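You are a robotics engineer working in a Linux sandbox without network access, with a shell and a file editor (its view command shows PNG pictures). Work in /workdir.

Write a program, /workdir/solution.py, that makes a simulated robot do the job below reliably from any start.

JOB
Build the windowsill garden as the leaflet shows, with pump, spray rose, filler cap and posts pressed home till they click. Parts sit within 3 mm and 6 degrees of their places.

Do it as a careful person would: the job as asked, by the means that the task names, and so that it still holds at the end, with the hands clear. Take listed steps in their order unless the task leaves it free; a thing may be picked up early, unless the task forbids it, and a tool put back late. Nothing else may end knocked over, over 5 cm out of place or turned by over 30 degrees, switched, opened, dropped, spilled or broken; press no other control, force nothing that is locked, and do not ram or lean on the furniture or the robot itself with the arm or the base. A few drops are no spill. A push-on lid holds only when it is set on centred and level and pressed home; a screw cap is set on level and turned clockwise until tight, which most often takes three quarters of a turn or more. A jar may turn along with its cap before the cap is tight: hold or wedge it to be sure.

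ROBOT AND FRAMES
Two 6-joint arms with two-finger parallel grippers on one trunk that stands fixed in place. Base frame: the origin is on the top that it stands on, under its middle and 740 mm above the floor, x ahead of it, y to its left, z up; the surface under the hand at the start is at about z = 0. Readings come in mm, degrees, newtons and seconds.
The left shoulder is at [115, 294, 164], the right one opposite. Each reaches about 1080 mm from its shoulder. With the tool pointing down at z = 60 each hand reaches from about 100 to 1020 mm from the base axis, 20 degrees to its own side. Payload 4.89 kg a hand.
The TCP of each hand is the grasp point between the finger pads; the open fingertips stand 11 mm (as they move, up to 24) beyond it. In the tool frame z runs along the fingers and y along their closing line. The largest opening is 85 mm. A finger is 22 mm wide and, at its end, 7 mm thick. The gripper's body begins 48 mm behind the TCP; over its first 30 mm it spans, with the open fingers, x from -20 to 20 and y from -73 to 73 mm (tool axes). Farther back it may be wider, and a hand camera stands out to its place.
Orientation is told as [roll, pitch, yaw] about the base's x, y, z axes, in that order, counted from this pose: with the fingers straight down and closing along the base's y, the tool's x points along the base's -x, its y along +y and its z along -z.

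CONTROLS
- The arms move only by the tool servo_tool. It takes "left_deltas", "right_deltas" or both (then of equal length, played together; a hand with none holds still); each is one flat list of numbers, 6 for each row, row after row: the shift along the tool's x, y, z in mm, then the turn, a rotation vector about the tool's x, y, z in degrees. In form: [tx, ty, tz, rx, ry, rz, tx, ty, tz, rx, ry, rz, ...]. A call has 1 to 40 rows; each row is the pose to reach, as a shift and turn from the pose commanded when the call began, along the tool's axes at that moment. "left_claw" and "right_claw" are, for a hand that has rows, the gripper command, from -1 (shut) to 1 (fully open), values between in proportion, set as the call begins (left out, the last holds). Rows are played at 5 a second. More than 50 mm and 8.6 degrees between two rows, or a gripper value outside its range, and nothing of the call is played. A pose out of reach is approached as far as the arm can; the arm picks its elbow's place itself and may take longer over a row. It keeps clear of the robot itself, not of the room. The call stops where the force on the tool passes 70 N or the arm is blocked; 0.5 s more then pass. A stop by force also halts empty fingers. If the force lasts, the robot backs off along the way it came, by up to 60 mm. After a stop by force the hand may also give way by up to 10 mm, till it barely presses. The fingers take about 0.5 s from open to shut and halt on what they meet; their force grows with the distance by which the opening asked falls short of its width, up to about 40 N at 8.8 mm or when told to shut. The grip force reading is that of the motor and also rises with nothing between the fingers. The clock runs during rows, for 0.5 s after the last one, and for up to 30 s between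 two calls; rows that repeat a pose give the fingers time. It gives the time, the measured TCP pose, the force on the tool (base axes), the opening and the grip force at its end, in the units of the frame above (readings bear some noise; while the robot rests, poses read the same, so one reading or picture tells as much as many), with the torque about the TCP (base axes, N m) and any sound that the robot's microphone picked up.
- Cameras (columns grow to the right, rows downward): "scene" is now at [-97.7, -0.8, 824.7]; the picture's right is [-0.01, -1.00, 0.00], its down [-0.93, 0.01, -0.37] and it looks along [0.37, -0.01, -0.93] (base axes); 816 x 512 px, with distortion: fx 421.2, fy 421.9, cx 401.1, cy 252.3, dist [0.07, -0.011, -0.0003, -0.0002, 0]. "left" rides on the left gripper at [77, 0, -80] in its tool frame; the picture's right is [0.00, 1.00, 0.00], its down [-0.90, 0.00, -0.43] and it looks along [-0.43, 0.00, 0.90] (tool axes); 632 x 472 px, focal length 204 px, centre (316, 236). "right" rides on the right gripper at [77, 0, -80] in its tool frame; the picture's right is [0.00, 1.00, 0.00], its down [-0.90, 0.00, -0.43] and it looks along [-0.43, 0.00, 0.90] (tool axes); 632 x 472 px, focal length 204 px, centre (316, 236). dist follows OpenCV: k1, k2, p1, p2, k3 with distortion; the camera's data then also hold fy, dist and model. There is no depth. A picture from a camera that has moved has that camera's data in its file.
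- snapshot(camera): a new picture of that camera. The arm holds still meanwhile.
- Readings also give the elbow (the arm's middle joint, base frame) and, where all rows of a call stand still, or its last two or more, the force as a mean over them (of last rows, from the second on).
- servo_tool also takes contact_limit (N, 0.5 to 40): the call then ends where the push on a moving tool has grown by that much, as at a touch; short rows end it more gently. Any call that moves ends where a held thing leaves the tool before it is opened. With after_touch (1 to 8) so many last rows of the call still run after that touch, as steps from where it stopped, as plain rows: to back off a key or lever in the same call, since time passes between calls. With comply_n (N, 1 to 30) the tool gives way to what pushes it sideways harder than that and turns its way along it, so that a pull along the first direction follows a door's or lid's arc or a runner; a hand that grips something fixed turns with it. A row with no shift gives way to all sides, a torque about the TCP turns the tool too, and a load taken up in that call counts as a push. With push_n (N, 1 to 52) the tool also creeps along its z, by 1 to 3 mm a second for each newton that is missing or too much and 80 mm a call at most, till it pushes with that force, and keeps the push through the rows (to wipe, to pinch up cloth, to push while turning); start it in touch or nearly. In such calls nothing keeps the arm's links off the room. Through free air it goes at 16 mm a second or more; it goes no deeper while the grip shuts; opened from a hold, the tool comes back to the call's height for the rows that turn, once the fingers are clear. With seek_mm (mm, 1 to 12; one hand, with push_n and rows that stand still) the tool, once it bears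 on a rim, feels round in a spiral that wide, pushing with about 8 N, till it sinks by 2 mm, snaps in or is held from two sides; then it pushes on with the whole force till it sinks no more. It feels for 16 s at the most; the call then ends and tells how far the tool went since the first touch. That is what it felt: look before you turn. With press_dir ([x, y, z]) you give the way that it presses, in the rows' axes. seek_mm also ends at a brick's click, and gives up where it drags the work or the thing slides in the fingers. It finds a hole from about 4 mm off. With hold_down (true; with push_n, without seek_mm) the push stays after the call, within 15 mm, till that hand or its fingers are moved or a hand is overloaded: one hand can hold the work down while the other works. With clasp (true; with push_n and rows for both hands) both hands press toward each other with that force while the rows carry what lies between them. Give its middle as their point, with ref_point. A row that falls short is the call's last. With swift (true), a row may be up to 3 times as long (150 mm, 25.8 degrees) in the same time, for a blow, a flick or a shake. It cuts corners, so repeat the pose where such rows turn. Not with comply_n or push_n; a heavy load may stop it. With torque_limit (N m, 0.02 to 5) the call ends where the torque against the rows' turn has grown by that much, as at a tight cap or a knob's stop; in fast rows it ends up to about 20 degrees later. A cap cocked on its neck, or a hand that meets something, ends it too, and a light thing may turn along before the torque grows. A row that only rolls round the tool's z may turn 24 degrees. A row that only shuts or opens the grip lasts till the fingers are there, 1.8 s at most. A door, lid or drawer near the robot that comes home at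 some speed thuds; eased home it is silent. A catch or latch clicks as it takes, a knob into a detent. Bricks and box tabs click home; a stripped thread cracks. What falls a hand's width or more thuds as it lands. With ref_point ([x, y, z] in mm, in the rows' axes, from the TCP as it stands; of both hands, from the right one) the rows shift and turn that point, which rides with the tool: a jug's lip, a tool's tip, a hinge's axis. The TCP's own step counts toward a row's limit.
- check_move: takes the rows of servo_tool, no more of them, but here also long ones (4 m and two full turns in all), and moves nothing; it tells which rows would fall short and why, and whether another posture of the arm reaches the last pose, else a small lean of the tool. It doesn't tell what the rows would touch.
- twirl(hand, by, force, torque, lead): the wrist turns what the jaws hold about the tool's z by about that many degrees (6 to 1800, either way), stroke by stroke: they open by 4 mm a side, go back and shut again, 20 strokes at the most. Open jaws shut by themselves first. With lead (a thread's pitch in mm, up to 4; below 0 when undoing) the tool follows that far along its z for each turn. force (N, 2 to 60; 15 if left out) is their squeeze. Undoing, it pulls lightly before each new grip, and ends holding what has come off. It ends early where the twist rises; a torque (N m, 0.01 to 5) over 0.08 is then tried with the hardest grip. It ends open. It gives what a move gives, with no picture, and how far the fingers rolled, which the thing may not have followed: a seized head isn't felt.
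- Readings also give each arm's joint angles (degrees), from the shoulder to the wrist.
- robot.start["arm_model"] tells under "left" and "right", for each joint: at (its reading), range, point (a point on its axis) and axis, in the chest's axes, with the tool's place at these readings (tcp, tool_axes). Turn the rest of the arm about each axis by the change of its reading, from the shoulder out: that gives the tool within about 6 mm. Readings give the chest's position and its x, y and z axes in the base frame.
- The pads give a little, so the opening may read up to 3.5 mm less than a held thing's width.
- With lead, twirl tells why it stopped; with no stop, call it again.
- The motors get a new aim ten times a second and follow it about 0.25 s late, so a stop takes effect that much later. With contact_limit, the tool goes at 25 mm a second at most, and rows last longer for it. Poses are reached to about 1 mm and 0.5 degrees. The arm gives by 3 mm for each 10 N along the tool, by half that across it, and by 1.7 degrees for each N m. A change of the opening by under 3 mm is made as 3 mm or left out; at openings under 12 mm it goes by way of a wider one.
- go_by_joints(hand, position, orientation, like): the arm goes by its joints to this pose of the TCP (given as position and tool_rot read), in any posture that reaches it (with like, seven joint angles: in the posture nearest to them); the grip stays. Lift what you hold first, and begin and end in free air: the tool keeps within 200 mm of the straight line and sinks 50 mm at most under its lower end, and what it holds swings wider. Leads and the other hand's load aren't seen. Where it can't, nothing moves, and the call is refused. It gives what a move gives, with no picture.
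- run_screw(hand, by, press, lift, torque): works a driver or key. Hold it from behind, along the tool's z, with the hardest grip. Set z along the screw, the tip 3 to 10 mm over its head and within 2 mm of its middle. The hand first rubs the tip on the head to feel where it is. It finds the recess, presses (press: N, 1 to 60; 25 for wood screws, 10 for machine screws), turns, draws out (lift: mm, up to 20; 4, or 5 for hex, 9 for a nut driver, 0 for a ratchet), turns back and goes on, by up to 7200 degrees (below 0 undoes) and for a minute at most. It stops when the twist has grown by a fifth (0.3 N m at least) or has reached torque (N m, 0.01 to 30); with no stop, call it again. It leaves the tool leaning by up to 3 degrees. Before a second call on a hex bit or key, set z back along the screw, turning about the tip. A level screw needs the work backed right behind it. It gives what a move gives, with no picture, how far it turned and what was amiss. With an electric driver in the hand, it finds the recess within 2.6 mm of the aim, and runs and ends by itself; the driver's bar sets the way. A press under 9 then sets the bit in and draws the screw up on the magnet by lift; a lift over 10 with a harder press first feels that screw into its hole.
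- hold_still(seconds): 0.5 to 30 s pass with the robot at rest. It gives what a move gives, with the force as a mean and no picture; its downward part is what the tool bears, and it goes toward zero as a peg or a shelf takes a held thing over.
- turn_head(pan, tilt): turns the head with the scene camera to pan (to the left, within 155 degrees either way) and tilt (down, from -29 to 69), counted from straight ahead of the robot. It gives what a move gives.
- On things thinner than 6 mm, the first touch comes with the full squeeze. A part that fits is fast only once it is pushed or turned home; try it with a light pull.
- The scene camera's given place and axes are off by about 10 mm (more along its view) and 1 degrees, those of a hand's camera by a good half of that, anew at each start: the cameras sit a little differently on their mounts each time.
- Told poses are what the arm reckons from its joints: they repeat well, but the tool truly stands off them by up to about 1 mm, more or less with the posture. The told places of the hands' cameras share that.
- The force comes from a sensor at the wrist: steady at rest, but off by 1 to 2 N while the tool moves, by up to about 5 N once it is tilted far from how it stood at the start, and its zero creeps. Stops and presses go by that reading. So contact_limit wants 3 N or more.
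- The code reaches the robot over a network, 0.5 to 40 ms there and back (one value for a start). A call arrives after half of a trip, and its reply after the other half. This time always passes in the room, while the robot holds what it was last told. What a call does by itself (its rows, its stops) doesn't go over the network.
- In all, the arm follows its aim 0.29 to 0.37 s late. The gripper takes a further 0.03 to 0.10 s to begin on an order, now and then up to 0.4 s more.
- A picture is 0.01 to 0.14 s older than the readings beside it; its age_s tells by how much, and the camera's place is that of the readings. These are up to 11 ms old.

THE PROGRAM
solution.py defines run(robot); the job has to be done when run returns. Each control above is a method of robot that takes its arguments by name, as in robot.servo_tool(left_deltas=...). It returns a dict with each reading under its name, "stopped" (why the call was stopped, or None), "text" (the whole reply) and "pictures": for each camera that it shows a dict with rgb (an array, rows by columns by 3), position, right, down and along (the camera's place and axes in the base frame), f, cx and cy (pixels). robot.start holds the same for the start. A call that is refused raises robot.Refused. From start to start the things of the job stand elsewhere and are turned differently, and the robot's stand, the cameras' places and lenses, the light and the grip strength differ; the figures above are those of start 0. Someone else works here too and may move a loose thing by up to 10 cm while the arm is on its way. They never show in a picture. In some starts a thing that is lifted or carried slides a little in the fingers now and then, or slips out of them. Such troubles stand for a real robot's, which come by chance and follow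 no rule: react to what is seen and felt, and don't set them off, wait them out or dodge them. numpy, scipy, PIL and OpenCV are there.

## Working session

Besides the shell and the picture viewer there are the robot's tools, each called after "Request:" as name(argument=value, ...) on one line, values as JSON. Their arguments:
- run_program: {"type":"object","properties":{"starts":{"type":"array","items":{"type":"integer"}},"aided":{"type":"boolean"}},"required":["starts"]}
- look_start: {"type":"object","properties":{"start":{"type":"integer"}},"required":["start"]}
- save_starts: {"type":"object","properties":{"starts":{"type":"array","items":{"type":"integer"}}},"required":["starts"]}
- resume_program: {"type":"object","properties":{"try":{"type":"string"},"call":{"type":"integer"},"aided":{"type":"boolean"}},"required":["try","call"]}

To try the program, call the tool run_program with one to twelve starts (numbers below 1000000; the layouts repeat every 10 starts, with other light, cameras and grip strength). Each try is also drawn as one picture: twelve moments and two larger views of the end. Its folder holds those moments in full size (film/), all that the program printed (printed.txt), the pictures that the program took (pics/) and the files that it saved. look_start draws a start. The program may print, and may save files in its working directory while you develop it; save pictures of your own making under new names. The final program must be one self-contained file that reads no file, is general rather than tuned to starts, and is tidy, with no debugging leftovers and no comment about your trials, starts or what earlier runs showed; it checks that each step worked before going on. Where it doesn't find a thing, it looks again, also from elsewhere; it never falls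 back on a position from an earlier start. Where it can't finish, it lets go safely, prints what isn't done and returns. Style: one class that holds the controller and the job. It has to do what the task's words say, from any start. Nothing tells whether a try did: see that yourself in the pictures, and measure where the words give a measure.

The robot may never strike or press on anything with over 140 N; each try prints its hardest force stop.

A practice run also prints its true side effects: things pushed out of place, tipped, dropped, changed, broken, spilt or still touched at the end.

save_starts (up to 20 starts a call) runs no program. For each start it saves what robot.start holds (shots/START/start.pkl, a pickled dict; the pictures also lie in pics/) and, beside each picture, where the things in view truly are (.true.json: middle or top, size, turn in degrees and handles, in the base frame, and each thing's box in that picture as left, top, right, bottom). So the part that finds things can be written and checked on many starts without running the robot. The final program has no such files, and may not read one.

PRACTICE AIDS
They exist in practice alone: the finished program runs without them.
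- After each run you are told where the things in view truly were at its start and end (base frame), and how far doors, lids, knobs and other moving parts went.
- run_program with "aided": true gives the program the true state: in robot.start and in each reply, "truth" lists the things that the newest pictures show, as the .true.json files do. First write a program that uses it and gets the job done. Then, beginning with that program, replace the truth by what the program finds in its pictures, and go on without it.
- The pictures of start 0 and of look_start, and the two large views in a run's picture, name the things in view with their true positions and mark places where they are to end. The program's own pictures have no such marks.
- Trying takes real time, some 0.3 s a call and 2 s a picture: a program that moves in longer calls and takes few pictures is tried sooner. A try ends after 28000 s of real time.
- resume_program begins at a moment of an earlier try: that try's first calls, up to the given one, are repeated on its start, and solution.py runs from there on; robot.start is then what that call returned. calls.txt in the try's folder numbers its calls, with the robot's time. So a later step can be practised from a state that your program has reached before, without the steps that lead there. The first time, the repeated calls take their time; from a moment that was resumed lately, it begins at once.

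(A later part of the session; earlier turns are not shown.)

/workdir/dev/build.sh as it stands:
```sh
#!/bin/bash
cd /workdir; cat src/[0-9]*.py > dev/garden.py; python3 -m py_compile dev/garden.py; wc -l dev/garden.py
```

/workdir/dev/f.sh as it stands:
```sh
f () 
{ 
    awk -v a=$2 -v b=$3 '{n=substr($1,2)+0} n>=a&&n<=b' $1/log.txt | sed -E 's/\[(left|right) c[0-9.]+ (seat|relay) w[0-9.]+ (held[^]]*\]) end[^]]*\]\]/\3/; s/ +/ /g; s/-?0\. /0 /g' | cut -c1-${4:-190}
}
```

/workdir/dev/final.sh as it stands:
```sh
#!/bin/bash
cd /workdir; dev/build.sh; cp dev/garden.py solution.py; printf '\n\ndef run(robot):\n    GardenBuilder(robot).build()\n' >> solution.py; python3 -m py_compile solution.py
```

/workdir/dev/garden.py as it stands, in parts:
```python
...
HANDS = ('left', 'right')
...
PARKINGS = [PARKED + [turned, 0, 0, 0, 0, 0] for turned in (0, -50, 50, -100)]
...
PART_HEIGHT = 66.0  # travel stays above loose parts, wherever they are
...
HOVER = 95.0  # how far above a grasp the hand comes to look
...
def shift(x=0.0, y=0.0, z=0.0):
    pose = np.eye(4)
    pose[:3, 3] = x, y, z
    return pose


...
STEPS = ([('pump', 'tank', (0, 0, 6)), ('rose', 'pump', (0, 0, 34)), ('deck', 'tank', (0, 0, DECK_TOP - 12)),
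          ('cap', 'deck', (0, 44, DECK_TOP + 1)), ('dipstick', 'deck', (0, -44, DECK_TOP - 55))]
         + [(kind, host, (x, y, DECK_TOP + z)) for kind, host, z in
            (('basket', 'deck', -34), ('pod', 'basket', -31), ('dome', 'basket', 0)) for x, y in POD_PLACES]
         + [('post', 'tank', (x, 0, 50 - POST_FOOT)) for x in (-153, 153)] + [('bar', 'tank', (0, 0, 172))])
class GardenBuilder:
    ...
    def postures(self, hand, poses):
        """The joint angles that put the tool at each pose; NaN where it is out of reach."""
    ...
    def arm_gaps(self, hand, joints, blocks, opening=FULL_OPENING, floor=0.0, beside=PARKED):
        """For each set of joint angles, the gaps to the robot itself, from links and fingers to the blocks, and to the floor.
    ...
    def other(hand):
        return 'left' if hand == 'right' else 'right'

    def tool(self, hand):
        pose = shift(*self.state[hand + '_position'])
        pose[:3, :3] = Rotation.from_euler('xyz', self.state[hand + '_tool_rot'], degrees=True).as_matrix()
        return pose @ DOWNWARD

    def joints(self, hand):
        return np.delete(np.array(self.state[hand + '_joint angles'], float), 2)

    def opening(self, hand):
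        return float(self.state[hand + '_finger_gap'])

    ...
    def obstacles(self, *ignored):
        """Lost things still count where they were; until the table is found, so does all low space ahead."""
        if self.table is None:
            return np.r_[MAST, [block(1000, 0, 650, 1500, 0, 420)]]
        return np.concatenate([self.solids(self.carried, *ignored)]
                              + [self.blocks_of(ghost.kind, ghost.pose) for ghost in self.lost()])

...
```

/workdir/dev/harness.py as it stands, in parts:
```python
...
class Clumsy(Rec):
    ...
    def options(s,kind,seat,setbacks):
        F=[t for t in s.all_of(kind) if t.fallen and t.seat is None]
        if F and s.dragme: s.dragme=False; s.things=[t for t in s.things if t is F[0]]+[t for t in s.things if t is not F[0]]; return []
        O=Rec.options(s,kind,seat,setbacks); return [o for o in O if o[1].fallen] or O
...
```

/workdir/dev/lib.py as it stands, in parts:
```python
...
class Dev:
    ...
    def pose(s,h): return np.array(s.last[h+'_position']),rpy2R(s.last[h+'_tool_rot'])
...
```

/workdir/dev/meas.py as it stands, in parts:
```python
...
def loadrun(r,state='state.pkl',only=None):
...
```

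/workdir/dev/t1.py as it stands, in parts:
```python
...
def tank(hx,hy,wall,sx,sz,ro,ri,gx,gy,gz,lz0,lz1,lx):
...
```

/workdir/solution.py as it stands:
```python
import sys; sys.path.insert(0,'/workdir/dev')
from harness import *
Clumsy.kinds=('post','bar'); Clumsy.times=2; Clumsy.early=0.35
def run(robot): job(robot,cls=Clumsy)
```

Request:
run_program(starts=[132,133,135,137,138], aided=true)

```text
start 132: the program ran to its end; ended at 1593 s after 959 calls; force stops 0; side effects: none; picture: runs/031_start132/film.png
truly, at the start (base frame, mm): planting deck middle [435.0, -94.0, 16.0], turned -139.0 degrees; slotted basket middle [265.0, 351.0, 23.0], turned 19.0 degrees; cress pod middle [470.0, 204.0, 32.0], turned -8.0 degrees; growing dome middle [108.0, 206.0, 22.0], turned 66.0 degrees; slotted basket middle [195.0, 271.0, 23.0], turned -10.0 degrees; cress pod middle [530.0, 255.0, 32.0], turned -16.0 degrees; growing dome middle [-121.0, -148.0, 22.0], turned 133.0 degrees; slotted basket middle [365.0, 282.0, 23.0], turned -35.0 degrees; cress pod middle [557.0, 180.0, 32.0], turned -124.0 degrees; growing dome middle [225.0, 161.0, 22.0], turned -66.0 degrees; slotted basket middle [469.0, 366.0, 23.0], turned 145.0 degrees; cress pod middle [562.0, 331.0, 32.0], turned 41.0 degrees; growing dome middle [193.0, -201.0, 22.0], turned 150.0 degrees; dipstick middle [141.0, 125.0, 35.0], turned 142.0 degrees; lamp bar middle [-7.0, -181.0, 8.0], turned -51.0 degrees; spray rose middle [519.0, 544.0, 13.0], turned 177.0 degrees
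truly, at the end (base frame, mm): planting deck middle [302.0, 58.0, 77.0], turned 38.0 degrees; slotted basket middle [400.0, 93.0, 62.0], turned -107.0 degrees; cress pod middle [246.0, -29.0, 74.0], turned 0.0 degrees; growing dome middle [401.0, 93.0, 95.0], turned 75.0 degrees; slotted basket middle [358.0, 145.0, 62.0], turned -47.0 degrees; cress pod middle [206.0, 24.0, 74.0], turned -52.0 degrees; growing dome middle [358.0, 145.0, 95.0], turned -174.0 degrees; slotted basket middle [205.0, 23.0, 62.0], turned -41.0 degrees; cress pod middle [400.0, 94.0, 74.0], turned -131.0 degrees; growing dome middle [246.0, -29.0, 95.0], turned -72.0 degrees; slotted basket middle [246.0, -29.0, 62.0], turned 78.0 degrees; cress pod middle [359.0, 144.0, 74.0], turned 19.0 degrees; growing dome middle [206.0, 24.0, 95.0], turned -141.0 degrees; dipstick middle [329.0, 24.0, 53.0], turned 150.0 degrees; lamp bar middle [303.0, 57.0, 180.0], turned -142.0 degrees; filler cap middle [275.0, 92.0, 83.0], turned 88.0 degrees
survey True sim 208s real 471s cpu 130s mem 356MB calls 81 pics 24 []
sim 1593s real 2573s cpu 219s mem 431MB calls 959 pics 204

start 133: the program ran to its end; ended at 2582 s after 1553 calls; force stops 0; side effects: none; picture: runs/031_start133/film.png
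truly, at the start (base frame, mm): planting deck middle [540.0, -395.0, 16.0], turned 87.0 degrees; slotted basket middle [774.0, 102.0, 23.0], turned 49.0 degrees; cress pod middle [842.0, -139.0, 32.0], turned -28.0 degrees; growing dome middle [341.0, 90.0, 22.0], turned -111.0 degrees; slotted basket middle [1011.0, -18.0, 23.0], turned 178.0 degrees; cress pod middle [911.0, -131.0, 32.0], turned 60.0 degrees; growing dome middle [416.0, 6.0, 22.0], turned -100.0 degrees; slotted basket middle [756.0, -182.0, 23.0], turned -164.0 degrees; cress pod middle [1002.0, -132.0, 32.0], turned 124.0 degrees; growing dome middle [348.0, -333.0, 22.0], turned -149.0 degrees; slotted basket middle [903.0, 162.0, 23.0], turned 108.0 degrees; cress pod middle [760.0, -28.0, 32.0], turned -153.0 degrees; dipstick middle [403.0, -254.0, 35.0], turned 91.0 degrees; lamp bar middle [119.0, -171.0, 8.0], turned -96.0 degrees; small pump middle [524.0, 79.0, 16.0], turned 45.0 degrees; spray rose middle [879.0, 37.0, 13.0], turned 136.0 degrees
truly, at the end (base frame, mm): planting deck middle [540.0, -139.0, 77.0], turned 179.0 degrees; slotted basket middle [638.0, -108.0, 62.0], turned 33.0 degrees; cress pod middle [636.0, -174.0, 74.0], turned -27.0 degrees; growing dome middle [637.0, -108.0, 95.0], turned -142.0 degrees; slotted basket middle [441.0, -170.0, 62.0], turned 162.0 degrees; cress pod middle [443.0, -104.0, 74.0], turned 86.0 degrees; growing dome middle [636.0, -174.0, 95.0], turned -116.0 degrees; slotted basket middle [636.0, -174.0, 62.0], turned -149.0 degrees; cress pod middle [442.0, -171.0, 74.0], turned 158.0 degrees; growing dome middle [443.0, -104.0, 95.0], turned -135.0 degrees; slotted basket middle [443.0, -104.0, 62.0], turned 77.0 degrees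; cress pod middle [638.0, -107.0, 74.0], turned -169.0 degrees; growing dome middle [442.0, -170.0, 95.0], turned 2.0 degrees; dipstick middle [540.0, -95.0, 53.0], turned 29.0 degrees; lamp bar middle [537.0, -140.0, 124.0], turned -2.0 degrees; filler cap middle [539.0, -183.0, 83.0], turned 9.0 degrees
survey True sim 208s real 448s cpu 107s mem 359MB calls 79 pics 23 []
FAILED step 17 ('post', 'tank', (-153, 0, 24.0))
FAILED step 18 ('post', 'tank', (153, 0, 24.0))
FAILED step 19 ('bar', 'tank', (0, 0, 172))
sim 2582s real 3798s cpu 319s mem 414MB calls 1553 pics 331

start 135: the program ran to its end; ended at 2540 s after 1205 calls; force stops 0; side effects: none; picture: runs/031_start135/film.png
truly, at the start (base frame, mm): planting deck middle [487.0, -120.0, 16.0], turned -145.0 degrees; slotted basket middle [656.0, 327.0, 23.0], turned -109.0 degrees; cress pod middle [517.0, 240.0, 32.0], turned -3.0 degrees; growing dome middle [99.0, 121.0, 22.0], turned -7.0 degrees; slotted basket middle [499.0, 430.0, 23.0], turned -98.0 degrees; cress pod middle [749.0, 537.0, 32.0], turned 64.0 degrees; growing dome middle [255.0, 153.0, 22.0], turned -22.0 degrees; slotted basket middle [275.0, 345.0, 23.0], turned 65.0 degrees; cress pod middle [399.0, 520.0, 32.0], turned 144.0 degrees; growing dome middle [151.0, 28.0, 22.0], turned -72.0 degrees; slotted basket middle [450.0, 274.0, 23.0], turned 32.0 degrees; cress pod middle [631.0, 165.0, 32.0], turned 0.0 degrees; growing dome middle [328.0, -239.0, 22.0], turned -70.0 degrees; dipstick middle [196.0, -199.0, 35.0], turned -177.0 degrees; lamp bar middle [-55.0, -133.0, 8.0], turned -59.0 degrees; small pump middle [786.0, 340.0, 16.0], turned 71.0 degrees
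truly, at the end (base frame, mm): planting deck middle [386.0, 62.0, 77.0], turned -141.0 degrees; slotted basket middle [483.0, 98.0, 62.0], turned -131.0 degrees; cress pod middle [289.0, 27.0, 74.0], turned -44.0 degrees; growing dome middle [330.0, -24.0, 95.0], turned 3.0 degrees; slotted basket middle [288.0, 27.0, 62.0], turned -148.0 degrees; cress pod middle [441.0, 150.0, 74.0], turned 28.0 degrees; growing dome middle [483.0, 99.0, 95.0], turned -13.0 degrees; slotted basket middle [330.0, -24.0, 62.0], turned 58.0 degrees; cress pod middle [329.0, -24.0, 74.0], turned 48.0 degrees; growing dome middle [288.0, 27.0, 95.0], turned -77.0 degrees; slotted basket middle [442.0, 150.0, 62.0], turned -49.0 degrees; cress pod middle [484.0, 98.0, 74.0], turned -6.0 degrees; growing dome middle [442.0, 150.0, 95.0], turned -46.0 degrees; dipstick middle [359.0, 97.0, 53.0], turned 132.0 degrees; lamp bar middle [53.0, -276.0, 8.0], turned -14.0 degrees; filler cap middle [413.0, 28.0, 83.0], turned -87.0 degrees
survey True sim 466s real 795s cpu 201s mem 417MB calls 140 pics 39 ['pod']
FAILED step 19 ('bar', 'tank', (0, 0, 172))
sim 2540s real 3661s cpu 485s mem 417MB calls 1205 pics 266

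start 137: the program ran to its end; ended at 2416 s after 1209 calls; force stops 0; side effects: none; picture: runs/031_start137/film.png
truly, at the start (base frame, mm): planting deck middle [539.0, -365.0, 16.0], turned -63.0 degrees; slotted basket middle [602.0, 155.0, 23.0], turned 82.0 degrees; cress pod middle [903.0, -119.0, 32.0], turned 120.0 degrees; growing dome middle [495.0, 191.0, 22.0], turned 164.0 degrees; slotted basket middle [485.0, 82.0, 23.0], turned 148.0 degrees; slotted basket middle [992.0, -80.0, 23.0], turned 64.0 degrees; cress pod middle [1005.0, 7.0, 32.0], turned -106.0 degrees; growing dome middle [373.0, 108.0, 22.0], turned -35.0 degrees; slotted basket middle [594.0, 48.0, 23.0], turned -130.0 degrees; cress pod middle [842.0, -40.0, 32.0], turned 30.0 degrees; lamp bar middle [122.0, 29.0, 8.0], turned -89.0 degrees; small pump middle [705.0, 115.0, 16.0], turned 68.0 degrees; spray rose middle [884.0, 279.0, 13.0], turned -148.0 degrees; filler cap middle [819.0, 71.0, 9.0], turned -142.0 degrees; garden tank middle [554.0, -96.0, 34.0], turned -176.0 degrees; leaflet middle [945.0, -286.0, 133.0], turned -174.0 degrees
truly, at the end (base frame, mm): planting deck middle [554.0, -96.0, 77.0], turned -176.0 degrees; slotted basket middle [654.0, -123.0, 62.0], turned 70.0 degrees; cress pod middle [654.0, -123.0, 74.0], turned 168.0 degrees; growing dome middle [654.0, -122.0, 95.0], turned 122.0 degrees; slotted basket middle [650.0, -57.0, 62.0], turned 121.0 degrees; cress pod middle [455.0, -69.0, 74.0], turned -87.0 degrees; growing dome middle [650.0, -56.0, 95.0], turned -120.0 degrees; slotted basket middle [459.0, -135.0, 62.0], turned 83.0 degrees; cress pod middle [460.0, -135.0, 74.0], turned -117.0 degrees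; growing dome middle [455.0, -68.0, 95.0], turned -47.0 degrees; slotted basket middle [454.0, -69.0, 62.0], turned 174.0 degrees; cress pod middle [650.0, -57.0, 74.0], turned 33.0 degrees; growing dome middle [459.0, -134.0, 95.0], turned -13.0 degrees; dipstick middle [551.0, -52.0, 53.0], turned 42.0 degrees; lamp bar middle [548.0, -57.0, 135.0], turned -173.0 degrees; filler cap middle [557.0, -139.0, 83.0], turned -169.0 degrees
survey True sim 218s real 492s cpu 130s mem 365MB calls 86 pics 25 []
FAILED step 19 ('bar', 'tank', (0, 0, 172))
sim 2416s real 3557s cpu 531s mem 395MB calls 1209 pics 268

start 138: the program ran to its end; ended at 3425 s after 1415 calls; force stops 0; side effects: none; picture: runs/031_start138/film.png
truly, at the start (base frame, mm): planting deck middle [335.0, -359.0, 16.0], turned 44.0 degrees; slotted basket middle [482.0, 30.0, 23.0], turned 104.0 degrees; cress pod middle [836.0, 87.0, 32.0], turned 58.0 degrees; growing dome middle [233.0, 164.0, 22.0], turned -88.0 degrees; slotted basket middle [711.0, 162.0, 23.0], turned -177.0 degrees; cress pod middle [749.0, -78.0, 32.0], turned 175.0 degrees; growing dome middle [76.0, -292.0, 22.0], turned 82.0 degrees; slotted basket middle [401.0, 151.0, 23.0], turned -120.0 degrees; cress pod middle [728.0, -4.0, 32.0], turned -31.0 degrees; growing dome middle [-201.0, -29.0, 22.0], turned 133.0 degrees; slotted basket middle [782.0, 214.0, 23.0], turned -1.0 degrees; cress pod middle [576.0, 43.0, 32.0], turned -171.0 degrees; growing dome middle [76.0, 76.0, 22.0], turned -95.0 degrees; dipstick middle [348.0, 65.0, 35.0], turned 2.0 degrees; lamp bar middle [-93.0, -121.0, 8.0], turned -84.0 degrees; small pump middle [685.0, -92.0, 16.0], turned -27.0 degrees
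truly, at the end (base frame, mm): planting deck middle [319.0, -101.0, 77.0], turned -174.0 degrees; slotted basket middle [226.0, -143.0, 62.0], turned 94.0 degrees; cress pod middle [226.0, -142.0, 74.0], turned 4.0 degrees; growing dome middle [412.0, -57.0, 95.0], turned -96.0 degrees; slotted basket middle [420.0, -123.0, 62.0], turned 67.0 degrees; cress pod middle [219.0, -77.0, 74.0], turned -150.0 degrees; growing dome middle [227.0, -143.0, 95.0], turned -94.0 degrees; slotted basket middle [219.0, -77.0, 62.0], turned -174.0 degrees; cress pod middle [420.0, -123.0, 74.0], turned -167.0 degrees; growing dome middle [219.0, -76.0, 95.0], turned 64.0 degrees; slotted basket middle [413.0, -57.0, 62.0], turned -73.0 degrees; cress pod middle [413.0, -59.0, 74.0], turned -166.0 degrees; growing dome middle [420.0, -123.0, 95.0], turned -59.0 degrees; dipstick middle [315.0, -57.0, 53.0], turned -22.0 degrees; lamp bar middle [76.0, -206.0, 60.0], turned 37.0 degrees; filler cap middle [324.0, -144.0, 83.0], turned -22.0 degrees
survey True sim 256s real 500s cpu 127s mem 378MB calls 89 pics 26 []
FAILED step 19 ('bar', 'tank', (0, 0, 172))
sim 3425s real 5160s cpu 926s mem 424MB calls 1415 pics 313
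```

```bash
cd /workdir && dev/final.sh; cd runs; python3 ../dev/brief.py 031_start132 031_start133 031_start135 031_start137 031_start138 | grep -vE "^\[[0-9]+ t[0-9]+\] [0-9]+ [a-z]+: take\([LR] [0-9.]+s\) -?[0-9.]+ (ver\.[0-9]+|SNAP press28\([0-9]+\))( \|.*)?$" | grep -E "^==|post:|bar:" | sed 's/hunt(post) seek//g; s/lose([a-z]*) recover//g; s/carry_to=RAISED//g' | cut -c1-1500
```

```text
2064 dev/garden.py
== 031_start132
[692 t1149] 17 post: <let fall at [-275.  -34.  240.]> take(R 2.5s)=RAISED .. <found post [ 108. -140.   80.] tilt0>  take(R 2.5s) <let fall at [-184.   -8.  242.]>  ... <found post [ 114. -131.  106.] tilt0>  take(R 2.3s) -0.6 SNAP press28(18)
[776 t1286] 18 post: take(R 2.3s) !thud <let fall at [107. -98. 264.]>  ... <found post [383. -20.  74.] tilt0>  <let fall at [  15. -111.  219.]> take(R 1.9s)=RAISED ... <found post [383. -21.  74.] tilt0>  take(R 1.9s) -0.1 SNAP press28(19)
[865 t1435] 19 bar: take(R 16.5r) <let fall at [-119. -291.  211.]>  .. <found bar [ 349. -230.   16.] tilt0 true[348.0, -230.0, 8.0]t0> find_large(bar)=< seek take(L 2.6s) !thud <let fall at [-144. -254.  219.]>  .. <found bar [ 352. -230.   16.] tilt0 true[351.0, -231.0, 8.0]t0> find_large(bar)=< seek take(L 2.1s) -0.9 ver.86 | -0,-1 z172
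== 031_start133
[799 t1260] 17 post: take(R 2.2s) !thud <let fall at [-152.    1.  237.]>  ..... <found post [ 665. -237.    7.] tilt90 true[659.0, -242.0, 7.0]t90>  take(R 15.4s)=False take(R 16.4s)=False take(R 17.3s)=False take(R 18.1s)=False take(R 18.3s)=False take(R 18.8s)=False take(R 19.5s)=False take(R 19.4s)=False take(R 21.6s)=False take(R 16.4s)=False <FAILED>
[834 t1374] 18 post: take(R 15.3s)=False take(R 16.2s)=False take(R 16.1s)=False take(R 18.4s)=False take(R 17.5s)=False take(R 17.4s)=False take(R 20.8s)=False take(R 20.0s)=False take(R 20.9s)=False take(R 21.9s)=False <FAILED>
[836 t1416] 19 bar: <let fall at [420.  39.  94.]> take(L 5.9s)=RAISED .. <found bar [ 126. -170.   16.] tilt0 true[125.0, -170.0, 8.0]t0> find_large(bar)=< seek take(R 5.6s) <let fall at [339.   6. 244.]>  .. <found bar [ 133. -160.   16.] tilt0 true[133.0, -160.0, 8.0]t0> find_large(bar)=< seek take(R 5.1s) -4.0 -4.3 -4.2 -3.3... lose(bar) ver.16=F insert=False.. <found bar [ 539. -138.  132.] tilt0 true[539.0, -139.0, 124.0]t0> find_large(bar)=< seek take(L 3.8s) -3.8... lose(bar) ver.39=F insert=False.. <found bar [ 539. -139.  133.] tilt0 true[539.0, -140.0, 124.0]t0> find_large(bar)=< seek take(R 5.6s) -4.0 -4.1 -3.4... lose(bar) ver.16=F insert=False.. <found bar [ 541. -139.  132.] tilt0 true[541.0, -139.0, 124.0]t0> find_large(bar)=< seek take(R 5.4s) -4.2 -4.1 -3.8... lose(bar) ver.17=F insert=False.... <found bar [ 536. -139.  132.] tilt0 true[536.0, -139.0, 124.0]t0> find_large(bar)=< seek take(R 4.2s) <slid [ 0.   0.1 -2.5] 0.1> -4.7 -3.6... lose(bar) ver.19=F insert=False.. <found bar [ 537. -139.  133.] tilt0 true[537.0, -139.0, 124.0]t0> find_large(bar)=< seek take(L 9.0s) -3.9... lose(bar) ver.36=F insert=False.. <found bar [ 539. -139.  133.] tilt0 true[540.0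, -139.0, 124.0]t0> find_large(bar)=< seek take(L 7.5s) <slid [ 0.1 -0.  -4.5] 0.2> -4.0 -3.5... lose(bar) ver.17=F insert=False.... <found bar [ 538. -138.  132.] tilt0 true[538.0, -139.0, 124.0]t0> find_large(bar)=< seek take(L 7.9s) -4.6 -3.5... lose(bar) ver.15=F insert=False.. <found bar [ 538. -138
== 031_start135
[788 t1425] 17 post: !thud <let fall at [308.  11. 239.]> take(R 2.8s)=RAISED .. <found post [ 151. -140.   80.] tilt0>  <let fall at [309.  11. 239.]> take(R 2.3s)=RAISED .. <found post [ 152. -140.   80.] tilt0>  take(R 2.2s) 1.12 SNAP press28(22)
[870 t1554] 18 post: take(R 2.4s) !thud <let fall at [302.  18. 253.]>  .. <found post [ 121. -180.   80.] tilt0>  take(R 2.5s) !thud <let fall at [215.   8. 251.]>  .... <found post [ 65. -50.   7.] tilt90>  take(R 27.6r) -0.2 lose(post)... <found post [450. 463.   7.] tilt90>  take(L 13.3s) 0.78 SNAP press28(22)
[992 t1810] 19 bar: take(R 5.7s) !thud <let fall at [514.  12. 282.]>  .......... find_large(bar) seek.......... find_large(bar) seek.......... find_large(bar) seek...?...... find_large(bar) seek.......... find_large(bar) seek <FAILED>
== 031_start137
[801 t1372] 17 post: take(L 2.3s) !thud <let fall at [-25.  44. 300.]>  ..~.~~.~~.~~ <found post [ 524. -206.   51.] tilt51>  <let fall at [ 37. 103. 172.]> take(R 8.9s)=RAISED ..~.~ <found post [ 524. -220.   48.] tilt57>  take(R 9.3s) 3.11 SNAP press28(14)
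[897 t1607] 18 post: <let fall at [349. -23. 213.]> take(R 2.0s)=RAISED .. <found post [207. -94.  80.] tilt0>  take(R 2.0s) !thud <let fall at [166.  -3. 240.]>  .. <found post [207. -94.  80.] tilt0>  lose(post) take(R 2.0s)=False.... <found post [311. -89.  74.] tilt0>  take(R 2.4s) -1.2 SNAP press28(27)
[996 t1770] 19 bar: take(R 12.4r) !thud <let fall at [  98. -230.  203.]>  .. <found bar [384.  91.  16.] tilt0 true[384.0, 90.0, 8.0]t0> find_large(bar)=< seek take(R 1.9s) <let fall at [ -1.  -0. 264.]>  .......... find_large(bar) seek.......... find_large(bar) seek.......... find_large(bar) seek.......... find_large(bar) seek.......... find_large(bar) seek <FAILED>
== 031_start138
[862 t1544] 17 post: <let fall at [290.  16. 239.]> take(R 3.1s)=RAISED .. <found post [  32. -144.   80.] tilt0>  take(R 2.6s) <let fall at [-153.   -1.  258.]>  .... <found post [ 567. -140.    7.] tilt90>  take(L 13.4s) 2.17 SNAP press28(22)
[951 t1726] 18 post: take(R 4.0s) <let fall at [186.  -7. 239.]>  ..~.~~.~~.~~.~.~.~.~.~.~.~.~.~.~.~.~. ..~.~~.~~.~~.~.~ <found post [ 167. -115.   98.] tilt0>  lose(post) take(R 4.1s)=False..~.~~.~~ <found post [168. -26.   7.] tilt90>  take(L 18.2s) !thud <let fall at [139. -29. 282.]>  ..~.~.~~.~~ <found post [ 95. -86.   7.] tilt90>  take(L 31.1r) <slid [ 0.  -0.  -7.6] 0.1> -3.0 lose(post)..~.~ <found post [393. 187.   7.] tilt90>  take(L 15.1s) 1.56 SNAP press28(22)
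[1178 t2600] 19 bar: take(R 7.5s) !thud <let fall at [293.  56. 307.]>  .. <found bar [  -4. -278.   16.] tilt0 true[-5.0, -277.0, 8.0]t0> find_large(bar)=< seek take(L 11.4s) !thud <let fall at [249.  11. 276.]>  .......... find_large(bar) seek.......... find_large(bar) seek.......... find_large(bar) seek.......... find_large(bar) seek.......... find_large(bar) seek <FAILED>
```

```bash
cd /workdir/runs; . ../dev/f.sh; f 031_start133 812 836 230 | grep -v "fit \|in_seats" | head -32; cd ../dev; export OMP_NUM_THREADS=1; python3 - <<'EOF'
from meas import *
for run,a in (('031_start135',1000),('031_start137',1030),('031_start138',1230)):
    g,V=loadrun(run,only=lambda v:False); last=None
    for v in V:
        T=[(t['centre'],t['yaw'],t['tilt'],t['foot_top_z']) for t in v.truth or [] if 'bar' in t['name']]
        if v.call>a and T and T!=last: print(run,v.index,v.call,v.tag,T); last=T
EOF
```

```text
[813 t1279] take <post [ 258.9 -129.5 6. ]> held[ 0.9 -0.3 -138.3 0 0 0 ] -> True
[815 t1286] play r 3 22.0 {} err [-0.16 -0.78 0.13] F [ 0.4 -0.37 -0.8 ] gap 22.4 0.0 thud
[815 t1286] NOTE let fall at [-152. 1. 237.]
[815 t1286] carry_to <post [ 258.9 -129.5 6. ]> held[ 0.9 -0.3 -138.3 0 0 0 ] -> RAISED
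[815 t1286] lose <post [ 691.7 -142.1 0 ]> -> None
[817 t1289] play r 3 85.0 {} err [-0.36 -1.18 0.13] F [ 0.25 -0.01 -0.95] gap 84.8 0.1 
[817 t1289] recover right -> None
[818 t1292] play r 13 None {} err [-1.05 -1.22 1.15] F [ 0.5 0.33 -0.7 ] gap 84.8 0.0 
[820 t1293] look_at [ 691.7 -142.1 74. ] 300 -> v170
[823 t1298] look_at [ 691.7 -142.1 74. ] 300 -> v171
[823 t1298] find_small arr(46405, 3) (post) True 0.00 -> ([ 664.7 -236.4 6.8])
[826 t1308] look_at [ 664.7 -236.4 6.8] 313.00 -> v172
[826 t1308] find_small arr(46405, 3) (post) True 0.55 -> ([ 664.7 -236.5 6.8])
[829 t1321] look_at [ 664.7 -236.5 6.8] 313.00 -> v173
[829 t1321] find_small arr(46405, 3) (post) True 0.00 -> ([ 664.8 -236.6 6.8])
[832 t1336] look_at [ 664.8 -236.6 6.8] 313.00 -> v174
[832 t1336] NOTE found post [ 665. -237. 7.] tilt90 true[659.0, -242.0, 7.0]t90
[832 t1336] find_small arr(46405, 3) (post) True 0.55 -> ()
[832 t1336] hunt (post) True -> None
[832 t1336] seek post -> None
[832 t1336] take <post [ 718.7 -185.9 6.8]> held[ 86.2 0 -106.1 73.2 0 -164.4] -> False
[832 t1336] take <post [ 718.7 -185.9 6.8]> held[ 68.6 0 -119.3 58.6 0 -170.2] -> False
[832 t1336] take <post [ 718.7 -185.9 6.8]> held[ -68.6 0 -119.3 0 38. 0 ] -> False
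[832 t1336] take <post [ 718.7 -185.9 6.8]> held[ 68.6 0 -119.3 58.6 0 -170.2] -> False
[832 t1336] take <post [ 718.7 -185.9 6.8]> held[ -49.6 0 -129.1 0 28. 0 ] -> False
[832 t1336] take <post [ 718.7 -185.9 6.8]> held[ -68.6 0 -119.3 0 38. 0 ] -> False
[832 t1336] take <post [ 718.7 -185.9 6.8]> held[ -68.6 0 -119.3 0 38. 0 ] -> False
[833 t1369] play l 11 None {} err [ 2.76 1.42 -1.22] F [-0.13 -0.15 0.28] gap 62.9 0.0 
[833 t1369] take <post [ 718.7 -185.9 6.8]> held[ -68.6 0 -119.3 0 38. 0 ] -> False
[834 t1374] play l 11 None {} err [ 0.8 -0.31 -1.72] F [-0.23 0.75 0.18] gap 62.9 0.1 
[834 t1374] take <post [ 718.7 -185.9 6.8]> held[ -86.2 0 -106.1 0 48. 0 ] -> False
[834 t1374] take <post [ 718.7 -185.9 6.8]> held[ -49.6 0 -129.1 0 28. 0 ] -> False
031_start135 214 1001 take [([-55.0, -133.0, 8.0], -59.0, 0, [0.0, 16.0])]
031_start135 217 1018 look_at [([53.0, -276.0, 8.0], -14.0, 180, [0.0, 16.0])]
031_start137 216 1032 take [([384.0, 90.0, 8.0], -130.0, 0, [0.0, 16.0])]
031_start137 218 1045 look_at [([548.0, -57.0, 135.0], -173.0, 90, [116.0, 154.0])]
031_start138 263 1237 look_at [([76.0, -206.0, 60.0], 37.0, 98, [0.0, 119.0])]
```

```bash
cd /workdir/dev; export OMP_NUM_THREADS=1; python3 - <<'EOF'
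from meas import *
g,V=loadrun('031_start133','state18.pkl',only=lambda v:False)
for k in (171,172,173,174): print(k,V[k].hand,{h:j.round() for h,j in V[k].joints.items()},V[k].tool[:3,3].round())
B=g.obstacles()
for J in (V[174].joints,{h:g.joints(h) for h in HANDS}):
  for h in HANDS:
    print(h,J[h].round(),g.arm_gaps(h,J[h],B,g.opening(h),PART_HEIGHT,J[g.other(h)]).ravel().round(), 'park',[g.arm_gaps(h,P,B,g.opening(h),PART_HEIGHT,J[g.other(h)]).min().round() for P in PARKINGS])
print([(t.kind,t.pose[:3,3].round()) for t in g.things if t.seat is None])
seat=g.tank.pose@shift(*STEPS[17][2])
for plan,t in g.options('post',seat,0):
    print(t.pose[:3,3].round(),plan.hand,plan.cost,plan.beside,g.postures(plan.hand,shift(z=HOVER)@plan.tool).round())
    print(g.arm_gaps(plan.hand,g.postures(plan.hand,shift(z=HOVER)@plan.tool),B,85,PART_HEIGHT,plan.beside).ravel().round(),g.arm_gaps(plan.hand,g.postures(plan.hand,shift(z=HOVER)@plan.tool),B,28,PART_HEIGHT,plan.beside).ravel().round())
EOF
```

```text
171 right {'left': array([-25., -25.,  80.,  56.,  90., -25.]), 'right': array([ 22.,  13.,  94., 122., 103.,  40.])} [ 612. -113.  261.]
172 right {'left': array([-25., -25.,  80.,  56.,  90., -25.]), 'right': array([ 12.,  44.,  46.,  73.,  99., 154.])} [ 736. -177.  205.]
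173 right {'left': array([-25., -25.,  80.,  56.,  90., -25.]), 'right': array([-14.,  -2., 151., 188.,  67., -25.])} [ 507. -293.  146.]
174 right {'left': array([-25., -25.,  80.,  56.,  90., -25.]), 'right': array([  -1.,   42.,   51.,   74.,   84., -162.])} [ 752. -268.  205.]
left [-25. -25.  80.  56.  90. -25.] [ 79. 112. 498.  90.] park [np.float64(79.0), np.float64(79.0), np.float64(79.0), np.float64(79.0)]
right [  -1.   42.   51.   74.   84. -162.] [88. 76. 36. 81.] park [np.float64(79.0), np.float64(79.0), np.float64(79.0), np.float64(65.0)]
left [-25. -25.  80.  56.  90. -25.] [ 79. 112. 498.  90.] park [np.float64(79.0), np.float64(79.0), np.float64(79.0), np.float64(79.0)]
right [  -1.   42.   51.   74.   84. -162.] [88. 76. 36. 81.] park [np.float64(79.0), np.float64(79.0), np.float64(79.0), np.float64(65.0)]
[('table', array([541.,  -9.,   0.])), ('leaflet', array([ 868., -266.,    0.])), ('holder', array([ 256., -130.,    0.])), ('post', array([ 206., -129.,    6.])), ('bar', array([ 118., -171.,    0.])), ('post', array([ 719., -186.,    7.]))]
[ 206. -129.    6.] right 1.9185615863582082 [-25. -25.  80.  55.  90. -25.] [[ 39. -27. 126.  99.  90.  -6.]]
[ 90. 135.  74.  90.] [ 90. 135.  50.  90.]
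[ 719. -186.    7.] right 15.392234220212854 [-25. -25.  80.  55.  90. -25.] [[-14.  14. 130. 170.  56. -49.]]
[58. 40. -3. 43.] [58. 40. 10. 33.]
```

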